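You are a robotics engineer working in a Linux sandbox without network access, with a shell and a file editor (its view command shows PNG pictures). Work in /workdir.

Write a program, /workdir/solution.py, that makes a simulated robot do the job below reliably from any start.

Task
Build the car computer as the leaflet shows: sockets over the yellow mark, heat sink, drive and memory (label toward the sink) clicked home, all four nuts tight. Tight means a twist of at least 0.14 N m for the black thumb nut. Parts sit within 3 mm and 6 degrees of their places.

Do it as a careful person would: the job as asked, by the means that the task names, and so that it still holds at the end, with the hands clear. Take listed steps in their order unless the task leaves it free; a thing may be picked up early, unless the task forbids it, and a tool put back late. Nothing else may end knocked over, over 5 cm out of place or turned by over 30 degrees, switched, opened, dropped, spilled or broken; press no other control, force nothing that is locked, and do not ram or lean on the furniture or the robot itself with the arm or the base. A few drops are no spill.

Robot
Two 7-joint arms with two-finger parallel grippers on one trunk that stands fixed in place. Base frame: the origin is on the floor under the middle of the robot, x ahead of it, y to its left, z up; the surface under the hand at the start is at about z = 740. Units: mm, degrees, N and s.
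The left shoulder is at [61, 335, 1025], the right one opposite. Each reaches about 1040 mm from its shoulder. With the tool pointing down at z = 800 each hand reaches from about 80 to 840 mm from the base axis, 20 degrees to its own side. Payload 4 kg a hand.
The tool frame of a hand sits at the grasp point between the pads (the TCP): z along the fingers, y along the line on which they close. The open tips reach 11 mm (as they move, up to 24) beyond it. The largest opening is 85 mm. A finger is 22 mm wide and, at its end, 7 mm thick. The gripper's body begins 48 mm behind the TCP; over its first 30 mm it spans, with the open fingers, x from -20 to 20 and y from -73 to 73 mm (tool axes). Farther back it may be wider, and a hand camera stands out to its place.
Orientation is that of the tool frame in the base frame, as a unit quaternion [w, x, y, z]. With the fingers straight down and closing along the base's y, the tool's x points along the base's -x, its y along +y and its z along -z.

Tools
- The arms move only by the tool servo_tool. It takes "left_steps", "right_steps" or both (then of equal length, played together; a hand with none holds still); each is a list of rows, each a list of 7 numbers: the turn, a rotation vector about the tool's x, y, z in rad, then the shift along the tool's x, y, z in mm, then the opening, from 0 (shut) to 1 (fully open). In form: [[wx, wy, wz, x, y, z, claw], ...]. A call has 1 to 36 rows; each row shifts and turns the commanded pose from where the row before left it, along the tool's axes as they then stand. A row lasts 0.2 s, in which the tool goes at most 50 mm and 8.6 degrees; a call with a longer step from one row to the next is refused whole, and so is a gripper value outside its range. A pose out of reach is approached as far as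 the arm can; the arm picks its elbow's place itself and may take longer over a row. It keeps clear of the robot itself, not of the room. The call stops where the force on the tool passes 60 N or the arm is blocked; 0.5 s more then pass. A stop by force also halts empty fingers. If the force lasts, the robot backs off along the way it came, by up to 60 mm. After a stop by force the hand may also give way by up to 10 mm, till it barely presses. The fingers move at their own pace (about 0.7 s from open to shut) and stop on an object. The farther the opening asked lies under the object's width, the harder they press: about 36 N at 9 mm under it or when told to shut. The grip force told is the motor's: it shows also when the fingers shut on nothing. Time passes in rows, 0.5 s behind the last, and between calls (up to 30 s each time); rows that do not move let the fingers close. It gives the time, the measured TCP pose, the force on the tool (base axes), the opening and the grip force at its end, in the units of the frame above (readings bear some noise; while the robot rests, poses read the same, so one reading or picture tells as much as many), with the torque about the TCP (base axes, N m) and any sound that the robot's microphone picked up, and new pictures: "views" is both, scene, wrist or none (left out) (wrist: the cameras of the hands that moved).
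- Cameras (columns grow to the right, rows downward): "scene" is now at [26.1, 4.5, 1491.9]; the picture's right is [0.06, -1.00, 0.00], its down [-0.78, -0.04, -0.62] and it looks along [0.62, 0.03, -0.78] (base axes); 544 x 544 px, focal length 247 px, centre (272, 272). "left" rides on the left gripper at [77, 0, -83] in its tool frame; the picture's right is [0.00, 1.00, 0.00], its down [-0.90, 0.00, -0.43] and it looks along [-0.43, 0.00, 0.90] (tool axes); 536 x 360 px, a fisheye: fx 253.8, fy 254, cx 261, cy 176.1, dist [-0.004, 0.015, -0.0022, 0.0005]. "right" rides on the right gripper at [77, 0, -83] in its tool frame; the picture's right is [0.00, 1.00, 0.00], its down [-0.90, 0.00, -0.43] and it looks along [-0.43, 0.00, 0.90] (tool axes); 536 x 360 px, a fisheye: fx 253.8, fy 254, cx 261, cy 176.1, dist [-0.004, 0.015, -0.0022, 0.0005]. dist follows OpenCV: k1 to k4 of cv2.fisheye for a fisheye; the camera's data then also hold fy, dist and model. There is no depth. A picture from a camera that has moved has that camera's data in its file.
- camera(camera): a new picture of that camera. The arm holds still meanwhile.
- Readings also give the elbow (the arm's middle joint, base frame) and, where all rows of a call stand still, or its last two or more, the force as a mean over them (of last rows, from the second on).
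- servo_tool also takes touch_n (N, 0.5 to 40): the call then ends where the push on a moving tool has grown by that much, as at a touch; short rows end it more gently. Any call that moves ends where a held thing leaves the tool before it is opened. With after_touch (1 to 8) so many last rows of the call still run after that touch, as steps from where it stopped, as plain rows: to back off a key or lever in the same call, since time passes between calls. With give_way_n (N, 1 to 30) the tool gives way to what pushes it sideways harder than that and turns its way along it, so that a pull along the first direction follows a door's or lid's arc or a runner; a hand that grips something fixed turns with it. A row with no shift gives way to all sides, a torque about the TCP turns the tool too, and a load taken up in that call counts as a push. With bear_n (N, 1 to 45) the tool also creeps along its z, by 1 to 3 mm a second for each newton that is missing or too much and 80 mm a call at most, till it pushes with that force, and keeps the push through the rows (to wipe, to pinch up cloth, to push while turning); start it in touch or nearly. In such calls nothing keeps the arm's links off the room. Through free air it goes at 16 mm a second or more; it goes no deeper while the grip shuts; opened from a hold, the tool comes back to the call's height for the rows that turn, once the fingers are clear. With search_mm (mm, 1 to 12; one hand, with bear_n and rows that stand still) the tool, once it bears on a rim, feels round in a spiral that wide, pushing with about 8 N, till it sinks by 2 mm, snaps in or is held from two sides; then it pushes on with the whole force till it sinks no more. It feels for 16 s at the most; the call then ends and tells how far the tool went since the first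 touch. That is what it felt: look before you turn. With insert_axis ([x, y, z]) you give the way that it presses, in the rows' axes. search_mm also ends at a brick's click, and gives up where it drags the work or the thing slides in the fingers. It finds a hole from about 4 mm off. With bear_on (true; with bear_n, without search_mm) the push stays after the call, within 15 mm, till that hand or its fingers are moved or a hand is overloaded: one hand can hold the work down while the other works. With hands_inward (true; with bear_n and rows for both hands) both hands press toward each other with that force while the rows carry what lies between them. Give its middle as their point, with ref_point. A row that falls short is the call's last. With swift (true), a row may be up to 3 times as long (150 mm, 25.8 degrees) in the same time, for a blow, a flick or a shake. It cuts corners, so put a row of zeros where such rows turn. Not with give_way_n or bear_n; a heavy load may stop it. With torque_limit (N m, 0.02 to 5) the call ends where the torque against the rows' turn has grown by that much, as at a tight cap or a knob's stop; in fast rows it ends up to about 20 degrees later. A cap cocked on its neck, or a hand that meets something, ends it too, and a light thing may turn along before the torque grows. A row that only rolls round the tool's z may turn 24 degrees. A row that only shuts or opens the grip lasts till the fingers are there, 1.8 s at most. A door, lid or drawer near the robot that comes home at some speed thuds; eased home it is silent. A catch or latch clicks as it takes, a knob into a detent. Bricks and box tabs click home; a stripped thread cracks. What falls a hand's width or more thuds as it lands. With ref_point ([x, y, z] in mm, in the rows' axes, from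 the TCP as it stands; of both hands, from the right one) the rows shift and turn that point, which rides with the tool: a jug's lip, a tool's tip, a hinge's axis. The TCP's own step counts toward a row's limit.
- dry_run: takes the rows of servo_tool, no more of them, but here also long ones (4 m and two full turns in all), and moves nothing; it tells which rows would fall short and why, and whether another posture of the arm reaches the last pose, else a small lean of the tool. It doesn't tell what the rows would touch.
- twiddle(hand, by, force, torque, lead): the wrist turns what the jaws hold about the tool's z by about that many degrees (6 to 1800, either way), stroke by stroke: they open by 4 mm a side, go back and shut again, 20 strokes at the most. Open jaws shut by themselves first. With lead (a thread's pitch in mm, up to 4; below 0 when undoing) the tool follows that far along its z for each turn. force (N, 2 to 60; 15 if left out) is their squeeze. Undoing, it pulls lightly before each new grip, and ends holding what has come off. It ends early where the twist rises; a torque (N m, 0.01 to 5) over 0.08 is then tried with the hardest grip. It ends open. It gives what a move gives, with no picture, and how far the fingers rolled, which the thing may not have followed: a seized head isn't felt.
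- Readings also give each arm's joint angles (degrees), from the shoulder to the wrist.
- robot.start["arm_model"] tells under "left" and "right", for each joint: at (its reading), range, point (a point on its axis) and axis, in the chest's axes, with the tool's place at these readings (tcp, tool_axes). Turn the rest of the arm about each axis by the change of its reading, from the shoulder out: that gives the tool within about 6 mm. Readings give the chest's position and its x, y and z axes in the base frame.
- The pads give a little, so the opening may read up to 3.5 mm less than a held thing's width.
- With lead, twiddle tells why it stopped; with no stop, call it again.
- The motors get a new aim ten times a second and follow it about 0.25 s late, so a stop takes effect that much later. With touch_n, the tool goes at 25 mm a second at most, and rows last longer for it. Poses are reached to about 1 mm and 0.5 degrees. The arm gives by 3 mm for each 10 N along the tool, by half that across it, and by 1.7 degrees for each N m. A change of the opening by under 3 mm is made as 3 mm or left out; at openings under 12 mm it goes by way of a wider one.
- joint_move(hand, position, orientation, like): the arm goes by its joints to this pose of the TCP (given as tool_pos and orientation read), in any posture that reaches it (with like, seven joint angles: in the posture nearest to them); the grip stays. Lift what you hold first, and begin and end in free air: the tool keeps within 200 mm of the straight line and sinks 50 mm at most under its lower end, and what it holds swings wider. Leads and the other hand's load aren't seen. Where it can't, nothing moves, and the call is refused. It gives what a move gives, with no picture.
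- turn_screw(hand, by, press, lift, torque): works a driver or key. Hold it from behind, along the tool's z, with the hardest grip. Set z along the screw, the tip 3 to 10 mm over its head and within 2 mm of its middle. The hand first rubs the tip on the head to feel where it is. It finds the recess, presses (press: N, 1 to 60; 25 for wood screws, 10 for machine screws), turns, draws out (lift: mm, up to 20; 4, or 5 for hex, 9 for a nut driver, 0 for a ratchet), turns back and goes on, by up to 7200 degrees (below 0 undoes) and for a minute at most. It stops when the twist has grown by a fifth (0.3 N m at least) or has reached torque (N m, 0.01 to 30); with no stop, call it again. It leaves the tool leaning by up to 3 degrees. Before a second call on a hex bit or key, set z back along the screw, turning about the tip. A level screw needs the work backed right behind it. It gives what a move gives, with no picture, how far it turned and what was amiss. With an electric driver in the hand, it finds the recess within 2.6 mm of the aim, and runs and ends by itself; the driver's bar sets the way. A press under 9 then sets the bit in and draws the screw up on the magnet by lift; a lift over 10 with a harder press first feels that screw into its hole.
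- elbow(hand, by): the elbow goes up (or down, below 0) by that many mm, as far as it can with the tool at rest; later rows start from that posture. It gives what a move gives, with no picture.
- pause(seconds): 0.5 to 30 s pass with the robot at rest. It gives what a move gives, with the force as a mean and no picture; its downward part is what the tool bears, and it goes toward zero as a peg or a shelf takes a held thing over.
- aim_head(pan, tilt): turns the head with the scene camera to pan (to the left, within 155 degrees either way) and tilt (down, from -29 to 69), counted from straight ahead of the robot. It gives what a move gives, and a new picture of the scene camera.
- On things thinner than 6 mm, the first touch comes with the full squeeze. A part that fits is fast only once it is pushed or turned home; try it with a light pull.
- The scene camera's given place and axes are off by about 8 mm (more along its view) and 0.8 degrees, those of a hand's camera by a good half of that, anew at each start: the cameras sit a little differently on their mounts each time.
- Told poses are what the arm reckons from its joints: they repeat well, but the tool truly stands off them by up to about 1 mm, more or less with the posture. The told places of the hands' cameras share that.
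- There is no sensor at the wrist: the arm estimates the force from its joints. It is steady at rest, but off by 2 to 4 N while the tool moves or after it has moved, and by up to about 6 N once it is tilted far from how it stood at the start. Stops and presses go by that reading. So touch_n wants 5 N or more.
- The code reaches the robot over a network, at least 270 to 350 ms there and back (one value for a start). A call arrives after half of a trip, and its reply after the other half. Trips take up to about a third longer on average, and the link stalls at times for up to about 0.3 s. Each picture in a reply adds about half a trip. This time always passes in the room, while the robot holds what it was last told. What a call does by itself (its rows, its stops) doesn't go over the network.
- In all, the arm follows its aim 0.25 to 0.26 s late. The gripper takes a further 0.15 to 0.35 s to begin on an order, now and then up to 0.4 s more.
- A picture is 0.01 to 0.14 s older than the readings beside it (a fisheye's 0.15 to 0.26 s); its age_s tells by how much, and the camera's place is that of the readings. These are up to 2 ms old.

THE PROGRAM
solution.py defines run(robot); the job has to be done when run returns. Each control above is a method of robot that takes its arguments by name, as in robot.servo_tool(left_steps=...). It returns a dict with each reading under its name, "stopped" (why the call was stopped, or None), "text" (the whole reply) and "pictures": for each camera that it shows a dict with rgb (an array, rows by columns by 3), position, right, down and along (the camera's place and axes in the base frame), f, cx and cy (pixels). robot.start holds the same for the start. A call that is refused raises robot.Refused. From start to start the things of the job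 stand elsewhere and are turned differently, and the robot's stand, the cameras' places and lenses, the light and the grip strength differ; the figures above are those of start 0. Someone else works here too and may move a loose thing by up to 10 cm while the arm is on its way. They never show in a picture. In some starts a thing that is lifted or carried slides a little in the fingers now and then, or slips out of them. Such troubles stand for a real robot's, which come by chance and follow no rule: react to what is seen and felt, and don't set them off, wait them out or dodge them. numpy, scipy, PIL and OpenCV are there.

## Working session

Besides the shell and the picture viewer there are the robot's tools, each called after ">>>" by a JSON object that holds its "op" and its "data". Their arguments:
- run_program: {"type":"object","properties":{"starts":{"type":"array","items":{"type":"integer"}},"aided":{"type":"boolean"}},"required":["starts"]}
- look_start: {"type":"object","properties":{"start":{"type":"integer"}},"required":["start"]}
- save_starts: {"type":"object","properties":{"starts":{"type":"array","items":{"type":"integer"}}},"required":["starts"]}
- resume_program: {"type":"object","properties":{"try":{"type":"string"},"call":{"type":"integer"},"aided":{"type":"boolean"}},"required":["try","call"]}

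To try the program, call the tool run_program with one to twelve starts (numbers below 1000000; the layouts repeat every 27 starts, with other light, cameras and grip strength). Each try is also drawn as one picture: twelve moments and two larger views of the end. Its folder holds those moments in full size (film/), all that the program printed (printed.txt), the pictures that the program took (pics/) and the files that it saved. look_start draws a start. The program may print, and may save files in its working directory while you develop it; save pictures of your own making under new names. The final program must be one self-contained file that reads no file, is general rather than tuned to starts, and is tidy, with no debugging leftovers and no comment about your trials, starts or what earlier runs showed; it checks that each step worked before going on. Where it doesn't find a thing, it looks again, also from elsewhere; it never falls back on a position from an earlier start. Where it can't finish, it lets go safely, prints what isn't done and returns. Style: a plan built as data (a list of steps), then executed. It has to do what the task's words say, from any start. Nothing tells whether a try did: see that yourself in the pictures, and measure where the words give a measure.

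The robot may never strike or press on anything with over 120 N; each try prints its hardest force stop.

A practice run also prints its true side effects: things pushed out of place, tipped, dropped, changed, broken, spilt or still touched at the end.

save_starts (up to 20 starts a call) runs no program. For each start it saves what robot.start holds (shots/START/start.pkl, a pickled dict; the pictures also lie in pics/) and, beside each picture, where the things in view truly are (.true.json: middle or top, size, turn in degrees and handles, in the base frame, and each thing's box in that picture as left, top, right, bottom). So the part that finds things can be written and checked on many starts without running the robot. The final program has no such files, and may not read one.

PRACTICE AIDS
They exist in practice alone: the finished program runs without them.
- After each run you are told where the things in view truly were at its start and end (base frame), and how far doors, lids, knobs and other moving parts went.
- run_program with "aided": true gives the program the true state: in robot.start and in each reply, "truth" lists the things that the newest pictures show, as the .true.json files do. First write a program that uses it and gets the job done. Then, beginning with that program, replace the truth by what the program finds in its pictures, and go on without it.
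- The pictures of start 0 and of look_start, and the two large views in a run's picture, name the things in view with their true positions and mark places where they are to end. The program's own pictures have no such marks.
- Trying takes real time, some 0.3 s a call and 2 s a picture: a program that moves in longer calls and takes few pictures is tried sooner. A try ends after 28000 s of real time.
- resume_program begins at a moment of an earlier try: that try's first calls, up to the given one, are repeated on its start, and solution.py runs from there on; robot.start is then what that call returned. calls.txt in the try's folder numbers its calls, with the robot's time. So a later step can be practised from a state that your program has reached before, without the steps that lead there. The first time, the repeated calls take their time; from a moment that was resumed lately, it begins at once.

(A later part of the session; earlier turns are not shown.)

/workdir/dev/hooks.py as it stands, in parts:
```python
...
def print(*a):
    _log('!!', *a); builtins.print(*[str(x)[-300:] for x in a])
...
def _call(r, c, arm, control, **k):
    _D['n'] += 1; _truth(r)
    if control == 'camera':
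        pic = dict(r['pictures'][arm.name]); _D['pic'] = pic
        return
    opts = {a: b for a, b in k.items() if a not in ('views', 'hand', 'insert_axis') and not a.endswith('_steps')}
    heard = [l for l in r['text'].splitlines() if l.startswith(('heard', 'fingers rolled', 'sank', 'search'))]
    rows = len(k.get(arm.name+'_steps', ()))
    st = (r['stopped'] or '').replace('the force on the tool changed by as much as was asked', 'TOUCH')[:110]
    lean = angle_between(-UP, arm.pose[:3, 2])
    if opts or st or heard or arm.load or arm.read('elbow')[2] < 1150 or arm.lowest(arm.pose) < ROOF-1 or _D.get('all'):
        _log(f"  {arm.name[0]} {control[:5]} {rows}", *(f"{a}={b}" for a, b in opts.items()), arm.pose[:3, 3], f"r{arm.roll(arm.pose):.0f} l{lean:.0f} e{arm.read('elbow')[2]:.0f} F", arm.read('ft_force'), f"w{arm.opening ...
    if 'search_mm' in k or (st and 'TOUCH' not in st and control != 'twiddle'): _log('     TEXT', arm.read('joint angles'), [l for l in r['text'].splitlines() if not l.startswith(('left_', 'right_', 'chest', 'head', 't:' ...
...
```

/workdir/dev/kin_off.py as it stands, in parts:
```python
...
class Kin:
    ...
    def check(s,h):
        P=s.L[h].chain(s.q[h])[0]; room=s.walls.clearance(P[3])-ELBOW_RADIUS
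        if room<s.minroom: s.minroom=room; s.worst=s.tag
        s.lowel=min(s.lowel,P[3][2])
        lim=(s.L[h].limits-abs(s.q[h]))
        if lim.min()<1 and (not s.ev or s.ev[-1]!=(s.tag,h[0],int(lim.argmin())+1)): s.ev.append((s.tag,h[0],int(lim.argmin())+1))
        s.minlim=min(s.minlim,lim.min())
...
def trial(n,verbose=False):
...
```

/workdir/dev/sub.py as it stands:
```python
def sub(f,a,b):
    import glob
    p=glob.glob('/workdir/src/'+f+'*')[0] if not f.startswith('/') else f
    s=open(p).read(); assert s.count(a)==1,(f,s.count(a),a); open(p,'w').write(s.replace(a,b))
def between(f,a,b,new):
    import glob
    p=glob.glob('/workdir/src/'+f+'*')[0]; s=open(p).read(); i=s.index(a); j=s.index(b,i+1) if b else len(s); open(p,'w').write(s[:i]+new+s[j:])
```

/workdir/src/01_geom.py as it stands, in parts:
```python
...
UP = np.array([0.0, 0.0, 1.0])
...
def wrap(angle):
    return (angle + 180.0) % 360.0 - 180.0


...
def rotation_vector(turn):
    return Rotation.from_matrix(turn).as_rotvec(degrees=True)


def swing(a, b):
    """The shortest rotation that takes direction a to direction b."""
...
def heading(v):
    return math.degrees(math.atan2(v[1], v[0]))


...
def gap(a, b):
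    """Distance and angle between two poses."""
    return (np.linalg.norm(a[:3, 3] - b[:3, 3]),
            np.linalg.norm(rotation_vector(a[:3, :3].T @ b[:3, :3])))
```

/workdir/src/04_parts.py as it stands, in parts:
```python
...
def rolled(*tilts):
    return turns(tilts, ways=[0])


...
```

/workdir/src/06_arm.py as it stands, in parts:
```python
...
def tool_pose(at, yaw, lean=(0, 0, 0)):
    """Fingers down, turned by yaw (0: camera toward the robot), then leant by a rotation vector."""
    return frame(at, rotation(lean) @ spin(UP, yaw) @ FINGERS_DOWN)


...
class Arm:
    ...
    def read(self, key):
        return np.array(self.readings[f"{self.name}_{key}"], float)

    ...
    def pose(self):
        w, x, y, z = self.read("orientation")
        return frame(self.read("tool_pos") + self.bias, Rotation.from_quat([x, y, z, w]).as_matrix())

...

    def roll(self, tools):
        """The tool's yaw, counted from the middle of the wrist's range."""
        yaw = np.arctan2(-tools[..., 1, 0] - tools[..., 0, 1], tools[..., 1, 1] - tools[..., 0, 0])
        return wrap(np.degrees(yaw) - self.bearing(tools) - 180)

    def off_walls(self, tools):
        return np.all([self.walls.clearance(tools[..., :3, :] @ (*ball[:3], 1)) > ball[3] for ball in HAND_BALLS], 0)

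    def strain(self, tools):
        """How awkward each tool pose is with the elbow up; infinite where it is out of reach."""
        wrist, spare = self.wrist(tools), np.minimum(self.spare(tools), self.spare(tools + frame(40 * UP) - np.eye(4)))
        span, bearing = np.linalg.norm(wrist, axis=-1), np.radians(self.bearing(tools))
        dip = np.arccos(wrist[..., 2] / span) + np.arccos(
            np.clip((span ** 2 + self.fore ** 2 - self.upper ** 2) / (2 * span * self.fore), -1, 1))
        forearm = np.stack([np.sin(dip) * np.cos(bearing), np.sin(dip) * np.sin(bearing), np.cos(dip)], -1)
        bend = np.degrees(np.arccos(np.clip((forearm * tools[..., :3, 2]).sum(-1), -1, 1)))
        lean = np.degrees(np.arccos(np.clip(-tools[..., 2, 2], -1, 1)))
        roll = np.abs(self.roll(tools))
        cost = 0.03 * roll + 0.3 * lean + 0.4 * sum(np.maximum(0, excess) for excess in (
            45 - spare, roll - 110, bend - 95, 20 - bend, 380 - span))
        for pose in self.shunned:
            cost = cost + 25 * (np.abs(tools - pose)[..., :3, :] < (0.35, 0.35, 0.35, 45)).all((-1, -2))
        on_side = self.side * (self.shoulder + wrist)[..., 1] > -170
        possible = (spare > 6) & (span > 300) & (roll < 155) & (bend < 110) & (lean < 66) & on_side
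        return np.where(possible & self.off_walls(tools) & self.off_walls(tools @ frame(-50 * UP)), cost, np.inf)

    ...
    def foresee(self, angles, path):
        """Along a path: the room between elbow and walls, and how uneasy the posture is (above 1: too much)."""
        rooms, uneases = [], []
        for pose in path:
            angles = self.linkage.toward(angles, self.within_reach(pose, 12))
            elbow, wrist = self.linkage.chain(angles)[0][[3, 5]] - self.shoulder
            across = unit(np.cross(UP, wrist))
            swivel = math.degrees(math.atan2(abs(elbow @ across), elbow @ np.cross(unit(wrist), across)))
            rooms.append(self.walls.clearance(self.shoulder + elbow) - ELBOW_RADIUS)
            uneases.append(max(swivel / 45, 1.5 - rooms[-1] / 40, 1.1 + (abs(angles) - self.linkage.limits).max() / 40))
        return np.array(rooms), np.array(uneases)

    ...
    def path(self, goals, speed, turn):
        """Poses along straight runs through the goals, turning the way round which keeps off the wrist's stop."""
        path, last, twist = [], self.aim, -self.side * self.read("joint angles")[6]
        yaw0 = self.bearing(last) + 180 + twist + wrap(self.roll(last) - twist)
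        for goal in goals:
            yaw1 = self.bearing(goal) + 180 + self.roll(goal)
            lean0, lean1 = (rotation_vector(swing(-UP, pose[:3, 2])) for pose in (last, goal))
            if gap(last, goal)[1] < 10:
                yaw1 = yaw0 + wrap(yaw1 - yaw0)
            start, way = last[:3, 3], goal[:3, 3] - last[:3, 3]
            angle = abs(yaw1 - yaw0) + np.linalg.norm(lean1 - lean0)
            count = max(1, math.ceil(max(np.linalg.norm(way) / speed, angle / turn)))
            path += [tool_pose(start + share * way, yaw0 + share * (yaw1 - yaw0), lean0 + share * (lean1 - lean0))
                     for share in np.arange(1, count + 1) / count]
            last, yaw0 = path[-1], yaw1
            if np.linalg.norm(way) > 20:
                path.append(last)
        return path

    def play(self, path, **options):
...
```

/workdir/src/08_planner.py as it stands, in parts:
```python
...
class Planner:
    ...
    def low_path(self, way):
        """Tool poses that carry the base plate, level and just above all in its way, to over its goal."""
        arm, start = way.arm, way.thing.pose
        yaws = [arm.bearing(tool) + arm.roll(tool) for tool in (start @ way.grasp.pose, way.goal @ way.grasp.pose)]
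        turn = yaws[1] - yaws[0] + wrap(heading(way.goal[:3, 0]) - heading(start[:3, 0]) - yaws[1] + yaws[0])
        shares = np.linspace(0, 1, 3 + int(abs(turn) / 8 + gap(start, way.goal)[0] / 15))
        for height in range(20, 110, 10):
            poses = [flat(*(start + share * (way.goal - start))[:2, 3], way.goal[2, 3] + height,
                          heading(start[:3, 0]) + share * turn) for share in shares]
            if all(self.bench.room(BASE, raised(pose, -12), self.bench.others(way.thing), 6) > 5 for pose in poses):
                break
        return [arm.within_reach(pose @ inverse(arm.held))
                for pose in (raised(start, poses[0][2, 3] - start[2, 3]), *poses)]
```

```bash
cd /workdir; cat > /tmp/k.py <<'EOF'
exec(open('/workdir/dev/kin_off.py').read().rsplit("if __name__",1)[0])
old=Kin.servo_tool
def st(s,**k):
    h='left' if k.get('left_steps') else 'right'; q0=s.q[h].copy(); r=old(s,**k)
    if s.tag==sys.argv[2]:
        import traceback
        print(h[0],len(k[h+'_steps']),q0.round(),'->',s.q[h].round(),s.cmd[h][:3,3].round(),[f.name for f in traceback.extract_stack()[4:-3]][-5:])
    return r
Kin.servo_tool=st
trial(int(sys.argv[1]))
EOF
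python3 /tmp/k.py 8 'nut 4' | cut -c1-220; python3 /tmp/k.py 3 'spacer 4' | cut -c1-220 | head -40
```

```text
r 16 [36. 52.  5. 45. -2. 86. 41.] -> [ 17.  46.  28.  78. -24.  66. -21.] [ 604. -299.  860.] ['view', 'travel', 'hop', 'fly', 'glide']
r 1 [ 17.  46.  28.  78. -24.  66. -21.] -> [ 17.  46.  28.  78. -24.  66. -21.] [ 604. -299.  860.] ['locate', 'views', 'view', 'view']
r 11 [ 17.  46.  28.  78. -24.  66. -21.] -> [ 9. 44. 11. 77. -5. 63. 45.] [ 604. -311.  860.] ['view', 'travel', 'hop', 'fly', 'glide']
r 1 [ 9. 44. 11. 77. -5. 63. 45.] -> [ 9. 44. 11. 77. -5. 63. 45.] [ 604. -311.  860.] ['locate', 'views', 'view', 'view']
r 31 [ 9. 44. 11. 77. -5. 63. 45.] -> [  4.  44.  26. 110. -81.  43. -53.] [ 592. -324.  791.] ['pick', 'travel', 'hop', 'fly', 'glide']
r 1 [  4.  44.  26. 110. -81.  43. -53.] -> [  4.  45.  25. 110. -82.  42. -53.] [ 595. -321.  783.] ['pick', 'pick', 'settle', 'move', 'glide']
r 4 [  4.  45.  25. 110. -82.  42. -53.] -> [  4.  47.  24. 109. -84.  42. -51.] [ 601. -315.  769.] ['pick', 'pick', 'feel']
r 1 [  4.  47.  24. 109. -84.  42. -51.] -> [  4.  47.  24. 109. -84.  42. -51.] [ 601. -315.  769.] ['pick', 'pick', 'grip']
r 4 [  4.  47.  24. 109. -84.  42. -51.] -> [  5.  46.  25. 109. -82.  42. -54.] [ 601. -315.  783.] ['pick', 'pick', 'move', 'glide']
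r 31 [  5.  46.  25. 109. -82.  42. -54.] -> [  90.   64.   41.  115. -123.  -28.   28.] [ 482. -109.  796.] ['put_down', 'travel', 'hop', 'fly', 'glide']
r 1 [  90.   64.   41.  115. -123.  -28.   28.] -> [  90.   66.   41.  115. -123.  -27.   27.] [ 482. -109.  785.] ['put_down', 'set_down', 'settle', 'move', 'glide']
r 5 [  90.   66.   41.  115. -123.  -27.   27.] -> [  90.   67.   41.  114. -123.  -27.   26.] [ 482. -109.  775.] ['put_down', 'set_down', 'feel']
r 1 [  90.   67.   41.  114. -123.  -27.   26.] -> [  90.   67.   41.  114. -123.  -27.   26.] [ 482. -109.  775.] ['put_down', 'set_down', 'release', 'grip']
r 4 [  90.   67.   41.  114. -123.  -27.   26.] -> [  91.   65.   39.  115. -125.  -30.   28.] [ 466. -100.  786.] ['put_down', 'set_down', 'release', 'move', 'glide']
r 2 [  91.   65.   39.  115. -125.  -30.   28.] -> [  91.   53.   40.  116. -125.  -36.   37.] [ 466. -100.  863.] ['view', 'travel', 'hop', 'fly', 'glide']
r 13 [  68.   46.    5.  115. -106.  -60.   22.] -> [   6.   40.  -32.   92. -160.  -57.  123.] [ 486. -115.  861.] ['view', 'travel', 'hop', 'fly', 'glide']
r 1 [   6.   40.  -32.   92. -160.  -57.  123.] -> [   6.   40.  -32.   92. -160.  -57.  123.] [ 486. -115.  861.] ['locate', 'views', 'view', 'view']
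r 5 [   6.   40.  -32.   92. -160.  -57.  123.] -> [   2.   43.  -40.   92. -151.  -60.  152.] [ 489. -122.  861.] ['view', 'travel', 'hop', 'fly', 'glide']
r 5 [  -6.   50.  -57.   91. -137.  -67.  141.] -> [  -8.   54.  -64.   91. -129.  -72.  172.] [ 492. -128.  861.] ['view', 'travel', 'hop', 'fly', 'glide']
r 1 [  -8.   54.  -64.   91. -129.  -72.  172.] -> [  -8.   54.  -65.   91. -128.  -73.  178.] [ 493. -130.  861.] ['view', 'travel', 'hop', 'fly', 'glide']
r 1 [  -8.   54.  -65.   91. -128.  -73.  178.] -> [  -8.   54.  -65.   91. -128.  -73.  178.] [ 493. -130.  861.] ['locate', 'views', 'view', 'view']
r 1 [  -8.   54.  -65.   91. -128.  -73.  178.] -> [  -8.   53.  -66.   90. -129.  -75.  179.] [ 493. -130.  872.] ['pick', 'travel', 'hop', 'fly', 'glide']
r 5 [  -8.   53.  -66.   90. -129.  -75.  179.] -> [  -7.   50.  -61.   92. -134.  -68.  152.] [ 497. -120.  872.] ['pick', 'travel', 'hop', 'fly', 'glide']
r 4 [  -0.   42.  -44.   92. -147.  -60.  163.] -> [   3.   47.  -38.   96. -143.  -50.  154.] [ 498. -118.  802.] ['pick', 'travel', 'hop', 'fly', 'glide']
r 1 [   3.   47.  -38.   96. -143.  -50.  154.] -> [   3.   48.  -37.   96. -143.  -49.  153.] [ 498. -118.  793.] ['pick', 'pick', 'settle', 'move', 'glide']
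r 4 [   3.   48.  -37.   96. -143.  -49.  153.] -> [   4.   50.  -36.   97. -142.  -47.  152.] [ 498. -118.  779.] ['pick', 'pick', 'feel']
r 1 [   4.   50.  -36.   97. -142.  -47.  152.] -> [   4.   50.  -36.   97. -142.  -47.  152.] [ 498. -118.  779.] ['pick', 'pick', 'grip']
r 4 [   4.   50.  -36.   97. -142.  -47.  152.] -> [   3.   48.  -37.   96. -143.  -49.  153.] [ 498. -118.  793.] ['pick', 'pick', 'move', 'glide']
r 9 [   3.   48.  -37.   96. -143.  -49.  153.] -> [  12.   50.  -40.   73. -148.  -68.  156.] [544. -32. 876.] ['bring', 'travel', 'hop', 'fly', 'glide']
r 2 [  12.   50.  -40.   73. -148.  -68.  156.] -> [  12.   51.  -40.   74. -147.  -66.  156.] [544. -32. 860.] ['enter', 'bring', 'move', 'glide']
r 1 [  12.   51.  -40.   74. -147.  -66.  156.] -> [  12.   51.  -40.   74. -147.  -66.  156.] [544. -32. 857.] ['enter', 'bring', 'settle', 'move', 'glide']
r 7 [  12.   51.  -40.   74. -147.  -66.  156.] -> [  12.   52.  -39.   75. -147.  -65.  155.] [544. -32. 847.] ['enter', 'feel']
r 1 [  12.   52.  -39.   75. -147.  -65.  155.] -> [  12.   52.  -39.   75. -147.  -65.  155.] [544. -32. 847.] ['grip']
r 1 [  12.   52.  -39.   75. -147.  -65.  155.] -> [  12.   52.  -39.   75. -147.  -65.  155.] [544. -32. 850.] ['settle', 'move', 'glide']
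r 4 [  12.   52.  -39.   75. -147.  -65.   20.] -> [  12.   50.  -40.   73. -148.  -68.   21.] [544. -32. 875.] ['move', 'glide']
r 14 [  20.   46.  -22.   73. -163.  -64.   31.] -> [  20.   58.  -44.   44. -147.  -90.  126.] [579.  23. 933.] ['view', 'travel', 'hop', 'fly', 'glide']
r 1 [  20.   58.  -44.   44. -147.  -90.  126.] -> [  20.   58.  -44.   44. -147.  -90.  126.] [579.  23. 933.] ['sits', 'find_assembly', 'views', 'view', 'view']
r 5 [  20.   58.  -44.   44. -147.  -90.  126.] -> [  19.   59.  -49.   44. -141.  -91.  160.] [582.  19. 933.] ['view', 'travel', 'hop', 'fly', 'glide']
r 5 [  19.   59.  -49.   44. -141.  -91.  160.] -> [  19.   60.  -53.   44. -135.  -93.  194.] [585.  14. 933.] ['view', 'travel', 'hop', 'fly', 'glide']
r 1 [  19.   60.  -53.   44. -135.  -93.  194.] -> [  19.   60.  -54.   44. -134.  -94.  201.] [585.  13. 933.] ['view', 'travel', 'hop', 'fly', 'glide']
r 1 [  19.   60.  -54.   44. -134.  -94.  201.] -> [  19.   60.  -54.   44. -134.  -94.  201.] [585.  13. 933.] ['sits', 'find_assembly', 'views', 'view', 'view']
8 room 46 (nut 2) lim -26 lowest elbow 1184 rows 1790 swings 7 [('nut 4', 'r', 7)] missed [] []
l 13 [ 30.  51.   1.  60.  -3.  72. -38.] -> [ 27.  38. -20.  92.  17.  56.  25.] [439.  39. 860.] ['view', 'travel', 'hop', 'fly', 'glide']
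l 1 [ 27.  38. -20.  92.  17.  56.  25.] -> [ 27.  38. -20.  92.  17.  56.  25.] [439.  39. 860.] ['locate', 'views', 'view', 'view']
l 11 [ 27.  38. -20.  92.  17.  56.  25.] -> [ 36.  36.  -1.  92.  -2.  55. -37.] [433.  32. 860.] ['view', 'travel', 'hop', 'fly', 'glide']
l 1 [ 36.  36.  -1.  92.  -2.  55. -37.] -> [ 36.  36.  -1.  92.  -2.  55. -37.] [433.  32. 860.] ['locate', 'views', 'view', 'view']
l 9 [ 36.  36.  -1.  92.  -2.  55. -37.] -> [  1.  11.   7. 103.  -1.  66.   6.] [ 430.  360. 1000.] ['travel', 'park', 'hop', 'fly', 'glide']
r 31 [-20.  13. -18. 102.   4.  66.   0.] -> [ 40.  46. -31. 114.  87.  47.  46.] [407.  31. 788.] ['pick', 'travel', 'hop', 'fly', 'glide']
r 1 [ 40.  46. -31. 114.  87.  47.  46.] -> [ 40.  47. -31. 114.  88.  47.  45.] [411.  31. 780.] ['pick', 'pick', 'settle', 'move', 'glide']
r 4 [ 40.  47. -31. 114.  88.  47.  45.] -> [ 40.  49. -30. 113.  90.  46.  44.] [419.  31. 767.] ['pick', 'pick', 'feel']
r 1 [ 40.  49. -30. 113.  90.  46.  44.] -> [ 40.  49. -30. 113.  90.  46.  44.] [419.  31. 767.] ['pick', 'pick', 'grip']
r 4 [ 40.  49. -30. 113.  90.  46.  44.] -> [ 39.  47. -31. 113.  88.  46.  47.] [419.  31. 781.] ['pick', 'pick', 'move', 'glide']
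r 4 [ 39.  47. -31. 113.  88.  46.  47.] -> [ 33.  35. -39. 109.  69.  52.  68.] [419.  31. 892.] ['put_down', 'travel', 'hop', 'fly', 'glide']
r 5 [ 96.  37.  54. 111. -15.  25. 140.] -> [ 81.  28.  40. 116. -30.  17. 142.] [419.  35. 892.] ['put_down', 'travel', 'hop', 'fly', 'glide']
r 5 [ 81.  28.  40. 116. -30.  17. 142.] -> [ 40.  24.   0. 120. -63.  11. 161.] [418.  40. 892.] ['put_down', 'travel', 'hop', 'fly', 'glide']
r 5 [ 40.  24.   0. 120. -63.  11. 161.] -> [ 17.  30. -15. 122. -93.  24. 176.] [418.  45. 892.] ['put_down', 'travel', 'hop', 'fly', 'glide']
r 5 [ 17.  30. -15. 122. -93.  24. 176.] -> [  6.  40. -17. 121. -94.  42. 163.] [418.  50. 892.] ['put_down', 'travel', 'hop', 'fly', 'glide']
r 5 [  48.   45.   42.  122. -101.   80.  157.] -> [  42.   60.   35.  121. -109.   86.  164.] [418.  51. 804.] ['put_down', 'travel', 'hop', 'fly', 'glide']
r 1 [  42.   60.   35.  121. -109.   86.  164.] -> [  42.   62.   35.  120. -110.   87.  165.] [418.  51. 793.] ['put_down', 'set_down', 'settle', 'move', 'glide']
r 5 [  42.   62.   35.  120. -110.   87.  165.] -> [  42.   63.   34.  120. -111.   87.  166.] [418.  51. 783.] ['put_down', 'set_down', 'feel']
r 1 [  42.   63.   34.  120. -111.   87.  166.] -> [  42.   63.   34.  120. -111.   87.  166.] [418.  51. 783.] ['put_down', 'set_down', 'release', 'grip']
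r 4 [  42.   63.   34.  120. -111.   87.  166.] -> [  40.   62.   36.  121. -109.   88.  167.] [418.  34. 793.] ['put_down', 'set_down', 'release', 'move', 'glide']
r 2 [  40.   62.   36.  121. -109.   88.  167.] -> [  42.   51.   40.  123. -102.   86.  159.] [418.  34. 863.] ['view', 'travel', 'hop', 'fly', 'glide']
r 20 [ 30.  46.  21. 122. -99.  72. 162.] -> [ 76.  50.  54.  82. -42.  73.  -8.] [405.  70. 861.] ['view', 'travel', 'hop', 'fly', 'glide']
r 1 [ 76.  50.  54.  82. -42.  73.  -8.] -> [ 76.  50.  54.  82. -42.  73.  -8.] [405.  70. 861.] ['locate', 'views', 'view', 'view']
r 11 [ 76.  50.  54.  82. -42.  73.  -8.] -> [ 69.  45.  37.  82. -25.  65.  60.] [418.  59. 861.] ['view', 'travel', 'hop', 'fly', 'glide']
r 1 [ 69.  45.  37.  82. -25.  65.  60.] -> [ 69.  45.  37.  82. -25.  65.  60.] [418.  59. 861.] ['locate', 'views', 'view', 'view']
r 10 [ 69.  45.  37.  82. -25.  65.  60.] -> [ 73.  50.  44.  86. -38.  60.  26.] [418.  72. 820.] ['pick', 'travel', 'hop', 'fly', 'glide']
r 1 [ 73.  50.  44.  86. -38.  60.  26.] -> [ 72.  51.  44.  86. -39.  59.  26.] [418.  72. 811.] ['pick', 'pick', 'settle', 'move', 'glide']
r 7 [ 72.  51.  44.  86. -39.  59.  26.] -> [ 72.  53.  43.  87. -40.  57.  27.] [418.  72. 790.] ['pick', 'pick', 'feel']
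r 1 [ 72.  53.  43.  87. -40.  57.  27.] -> [ 72.  53.  43.  87. -40.  57.  27.] [418.  72. 790.] ['pick', 'pick', 'grip']
r 4 [ 72.  53.  43.  87. -40.  57.  27.] -> [ 72.  52.  44.  86. -39.  58.  27.] [418.  72. 804.] ['pick', 'pick', 'move', 'glide']
r 12 [ 72.  52.  44.  86. -39.  58.  27.] -> [ 56.  49.  50.  73. -37.  74.  24.] [544. -32. 899.] ['bring', 'travel', 'hop', 'fly', 'glide']
r 2 [ 56.  49.  50.  73. -37.  74.  24.] -> [ 56.  50.  49.  75. -38.  72.  24.] [544. -32. 883.] ['enter', 'bring', 'move', 'glide']
r 1 [ 56.  50.  49.  75. -38.  72.  24.] -> [ 56.  50.  49.  75. -38.  72.  25.] [544. -32. 880.] ['enter', 'bring', 'settle', 'move', 'glide']
r 7 [ 56.  50.  49.  75. -38.  72.  25.] -> [ 56.  51.  49.  76. -38.  71.  25.] [544. -32. 870.] ['enter', 'feel']
r 14 [ 56.  51.  49.  76. -38.  71.  25.] -> [ 55.  54.  47.  78. -41.  65.  27.] [544. -32. 821.] ['feel']
r 1 [ 55.  54.  47.  78. -41.  65.  27.] -> [ 55.  54.  47.  78. -41.  65.  27.] [544. -32. 821.] ['release', 'grip']
r 4 [ 55.  54.  47.  78. -41.  65.  27.] -> [ 56.  52.  48.  77. -39.  68.  26.] [544. -32. 847.] ['release', 'move', 'glide']
r 1 [ 56.  52.  48.  77. -39.  68.  26.] -> [ 56.  51.  49.  76. -39.  69.  25.] [544. -32. 860.] ['view', 'travel', 'hop', 'fly', 'glide']
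r 7 [ 47.  47.  30.  76. -24.  64.  16.] -> [ 47.  57.  37.  53. -33.  81. -23.] [579.  23. 867.] ['view', 'travel', 'hop', 'fly', 'glide']
r 1 [ 47.  57.  37.  53. -33.  81. -23.] -> [ 47.  57.  37.  53. -33.  81. -23.] [579.  23. 867.] ['sits', 'find_assembly', 'views', 'view', 'view']
```

```bash
cd /workdir; python3 - <<'EOF'
exec(open('dev/sub.py').read())
between('06','    def roll(self, tools):','    def off_walls','''    def wrist_angles(self, tools):
        """With the elbow up: how far the forearm is turned, the wrist bent and the hand rolled."""
        wrist, bearing = self.wrist(tools), np.radians(self.bearing(tools))
        span = np.linalg.norm(wrist, axis=-1)
        dip = np.arccos(wrist[..., 2] / span) + np.arccos(
            np.clip((span ** 2 + self.fore ** 2 - self.upper ** 2) / (2 * span * self.fore), -1, 1))
        along, under = (np.einsum("i...,...ij->j...", [np.sin(a) * np.cos(bearing), np.sin(a) * np.sin(bearing),
                                                       np.cos(a)], tools[..., :3, :3]) for a in (dip, dip + np.pi / 2))
        off = np.hypot(*along[:2]) + 1e-9
        return np.degrees([np.arccos(np.clip(under[2] / off, -1, 1)), np.arctan2(off, along[2]),
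                           np.arctan2(along[1], along[0])])

    def yaw(self, tool, roll=None):
        """The tool's yaw, counted on past a full turn so that it goes with the hand's roll."""
        near = self.bearing(tool) + 180 + (self.wrist_angles(tool)[2] if roll is None else roll)
        return near + wrap(heading((tool[1, 1] - tool[0, 0], -tool[1, 0] - tool[0, 1])) - near)

''')
between('06','        span, bearing = np.linalg.norm(wrist, axis=-1), np.radians','        for pose in self.shunned','''        span, (turn, bend, roll) = np.linalg.norm(wrist, axis=-1), np.abs(self.wrist_angles(tools))
        lean = np.degrees(np.arccos(np.clip(-tools[..., 2, 2], -1, 1)))
        cost = 0.03 * roll + 0.3 * lean + 0.4 * sum(np.maximum(0, excess) for excess in (
            45 - spare, roll - 110, bend - 95, 35 - bend, turn - 90, 380 - span))
''')
sub('06','''        possible = (spare > 6) & (span > 300) & (roll < 155) & (bend < 110) & (lean < 66) & on_side
''','''        possible = np.all([spare > 6, span > 300, turn < 130, bend > 12, bend < 110, roll < 155, lean < 66, on_side], 0)
''')
between('06','        path, last, twist = []','        return path\n','''        path, last, yaw0 = [], self.aim, self.yaw(self.aim, -self.side * self.read("joint angles")[6])
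        for goal in goals:
            yaw1 = yaw0 + wrap(self.yaw(goal) - yaw0) if gap(last, goal)[1] < 10 else self.yaw(goal)
            lean0, lean1 = (rotation_vector(swing(-UP, pose[:3, 2])) for pose in (last, goal))
            leans = [lean0, lean1]
            if min(np.linalg.norm([lean0, lean1, lean1 - lean0], axis=1)) > 25:  # else the wrist might flip over
                leans.insert(1, np.zeros(3))
            start, way = last[:3, 3], goal[:3, 3] - last[:3, 3]
            angle = abs(yaw1 - yaw0) + (len(leans) - 1) * np.linalg.norm(np.diff(leans, axis=0), axis=1).max()
            count = max(1, math.ceil(max(np.linalg.norm(way) / speed, angle / turn)))
            for share in np.arange(1, count + 1) / count:
                lean = [np.interp(share, np.linspace(0, 1, len(leans)), part) for part in np.transpose(leans)]
                path.append(tool_pose(start + share * way, yaw0 + share * (yaw1 - yaw0), lean))
            last, yaw0 = path[-1], yaw1
            if np.linalg.norm(way) > 20:
                path.append(last)
''')
sub('06','''            uneases.append(max(swivel / 45, 1.5 - rooms[-1] / 40, 1.1 + (abs(angles) - self.linkage.limits).max() / 40))
''','''            uneases.append(max(swivel / 45, 1.5 - rooms[-1] / 40, 1.7 - angles[5] / 25,
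                               1.1 + (abs(angles) - self.linkage.limits).max() / 40))
''')
sub('08','''        yaws = [arm.bearing(tool) + arm.roll(tool) for tool in (start @ way.grasp.pose, way.goal @ way.grasp.pose)]''','''        yaws = [arm.yaw(pose @ way.grasp.pose) for pose in (start, way.goal)]''')
sub('/workdir/dev/hooks.py','r{arm.roll(arm.pose):.0f}','''j{arm.read('joint angles')[4:].round()}''')
sub('/workdir/dev/hooks.py',"('views', 'hand', 'insert_axis')","('views', 'hand', 'insert_axis', 'like', 'position', 'orientation')")
sub('/workdir/dev/kin_off.py',"s.lowel=min(s.lowel,P[3][2])","s.lowel=min(s.lowel,P[3][2]); s.j6=min(getattr(s,'j6',99),s.q[h][5])")
sub('/workdir/dev/kin_off.py',"lowest elbow","j6 {r.j6:.0f} elbow")
EOF
grep -n "\.roll(" src/*.py dev/hooks.py
(python3 dev/kin_off.py $(seq 0 2 26) > /tmp/a.txt & python3 dev/kin_off.py $(seq 1 2 25) > /tmp/b.txt; wait); sort -n /tmp/a.txt /tmp/b.txt | cut -c1-330
```

```text
0 room 28 (finding the parts) lim 3 j6 39 elbow 1185 rows 1674 swings 2 [] missed [] []
1 room 150 (spacer 2) lim 3 j6 38 elbow 1111 rows 2170 swings 2 [] missed [] []
2 room 46 (finding the parts) lim 2 j6 25 elbow 1207 rows 1734 swings 4 [] missed [] []
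3 room 26 (spacer 4) lim 3 j6 25 elbow 1180 rows 1883 swings 9 [] missed [] []
4 room 67 (nut 4) lim 16 j6 25 elbow 1136 rows 1983 swings 3 [] missed [] []
5 room 22 (nut 2) lim 3 j6 25 elbow 1135 rows 2000 swings 3 [] missed [] []
6 room 20 (nut 2) lim 3 j6 32 elbow 1204 rows 1743 swings 3 [] missed [] []
7 room 62 (finding the parts) lim 19 j6 27 elbow 1197 rows 1649 swings 1 [] missed [] []
8 room 36 (nut 4) lim 2 j6 26 elbow 1175 rows 1822 swings 3 [] missed [] []
9 room 24 (spacer 4) lim 2 j6 26 elbow 1153 rows 1824 swings 5 [] missed [] []
10 room 61 (finding the parts) lim 3 j6 27 elbow 1064 rows 2016 swings 4 [] missed [] []
11 room 72 (nut 4) lim 2 j6 32 elbow 1172 rows 1758 swings 4 [] missed [] []
12 room 49 (finding the parts) lim 3 j6 38 elbow 1186 rows 1637 swings 3 [] missed [] []
13 room 62 (finding the parts) lim 14 j6 38 elbow 1155 rows 1831 swings 3 [] missed [] []
14 room 95 (nut 3) lim 3 j6 30 elbow 1184 rows 1853 swings 3 [] missed [] []
15 room 56 (finding the parts) lim 17 j6 22 elbow 1202 rows 1836 swings 1 [] missed [] []
16 room 66 (finding the parts) lim 3 j6 25 elbow 1177 rows 1651 swings 1 [] missed [] []
17 room 59 (spacer 2) lim 3 j6 39 elbow 1158 rows 1898 swings 6 [] missed [] []
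18 room 42 (spacer 2) lim 2 j6 31 elbow 1191 rows 1774 swings 4 [] missed [] []
19 room 27 (nut 2) lim 3 j6 35 elbow 1179 rows 1787 swings 4 [] missed [] []
20 room 25 (nut 4) lim 3 j6 27 elbow 1175 rows 1952 swings 8 [] missed [] []
21 room 52 (spacer 4) lim 3 j6 24 elbow 1122 rows 1910 swings 4 [] missed [] []
22 room 38 (spacer 4) lim 3 j6 32 elbow 1133 rows 1855 swings 2 [] missed [] []
23 room 82 (nut 1) lim 2 j6 32 elbow 1161 rows 2149 swings 5 [] missed [] []
24 room 26 (nut 3) lim 3 j6 25 elbow 1199 rows 1683 swings 5 [] missed [] []
25 room 210 (spacer 1) lim 3 j6 35 elbow 1069 rows 2079 swings 4 [] missed [] []
26 room 104 (finding the parts) lim 3 j6 29 elbow 1127 rows 1978 swings 5 [] missed [] []
```

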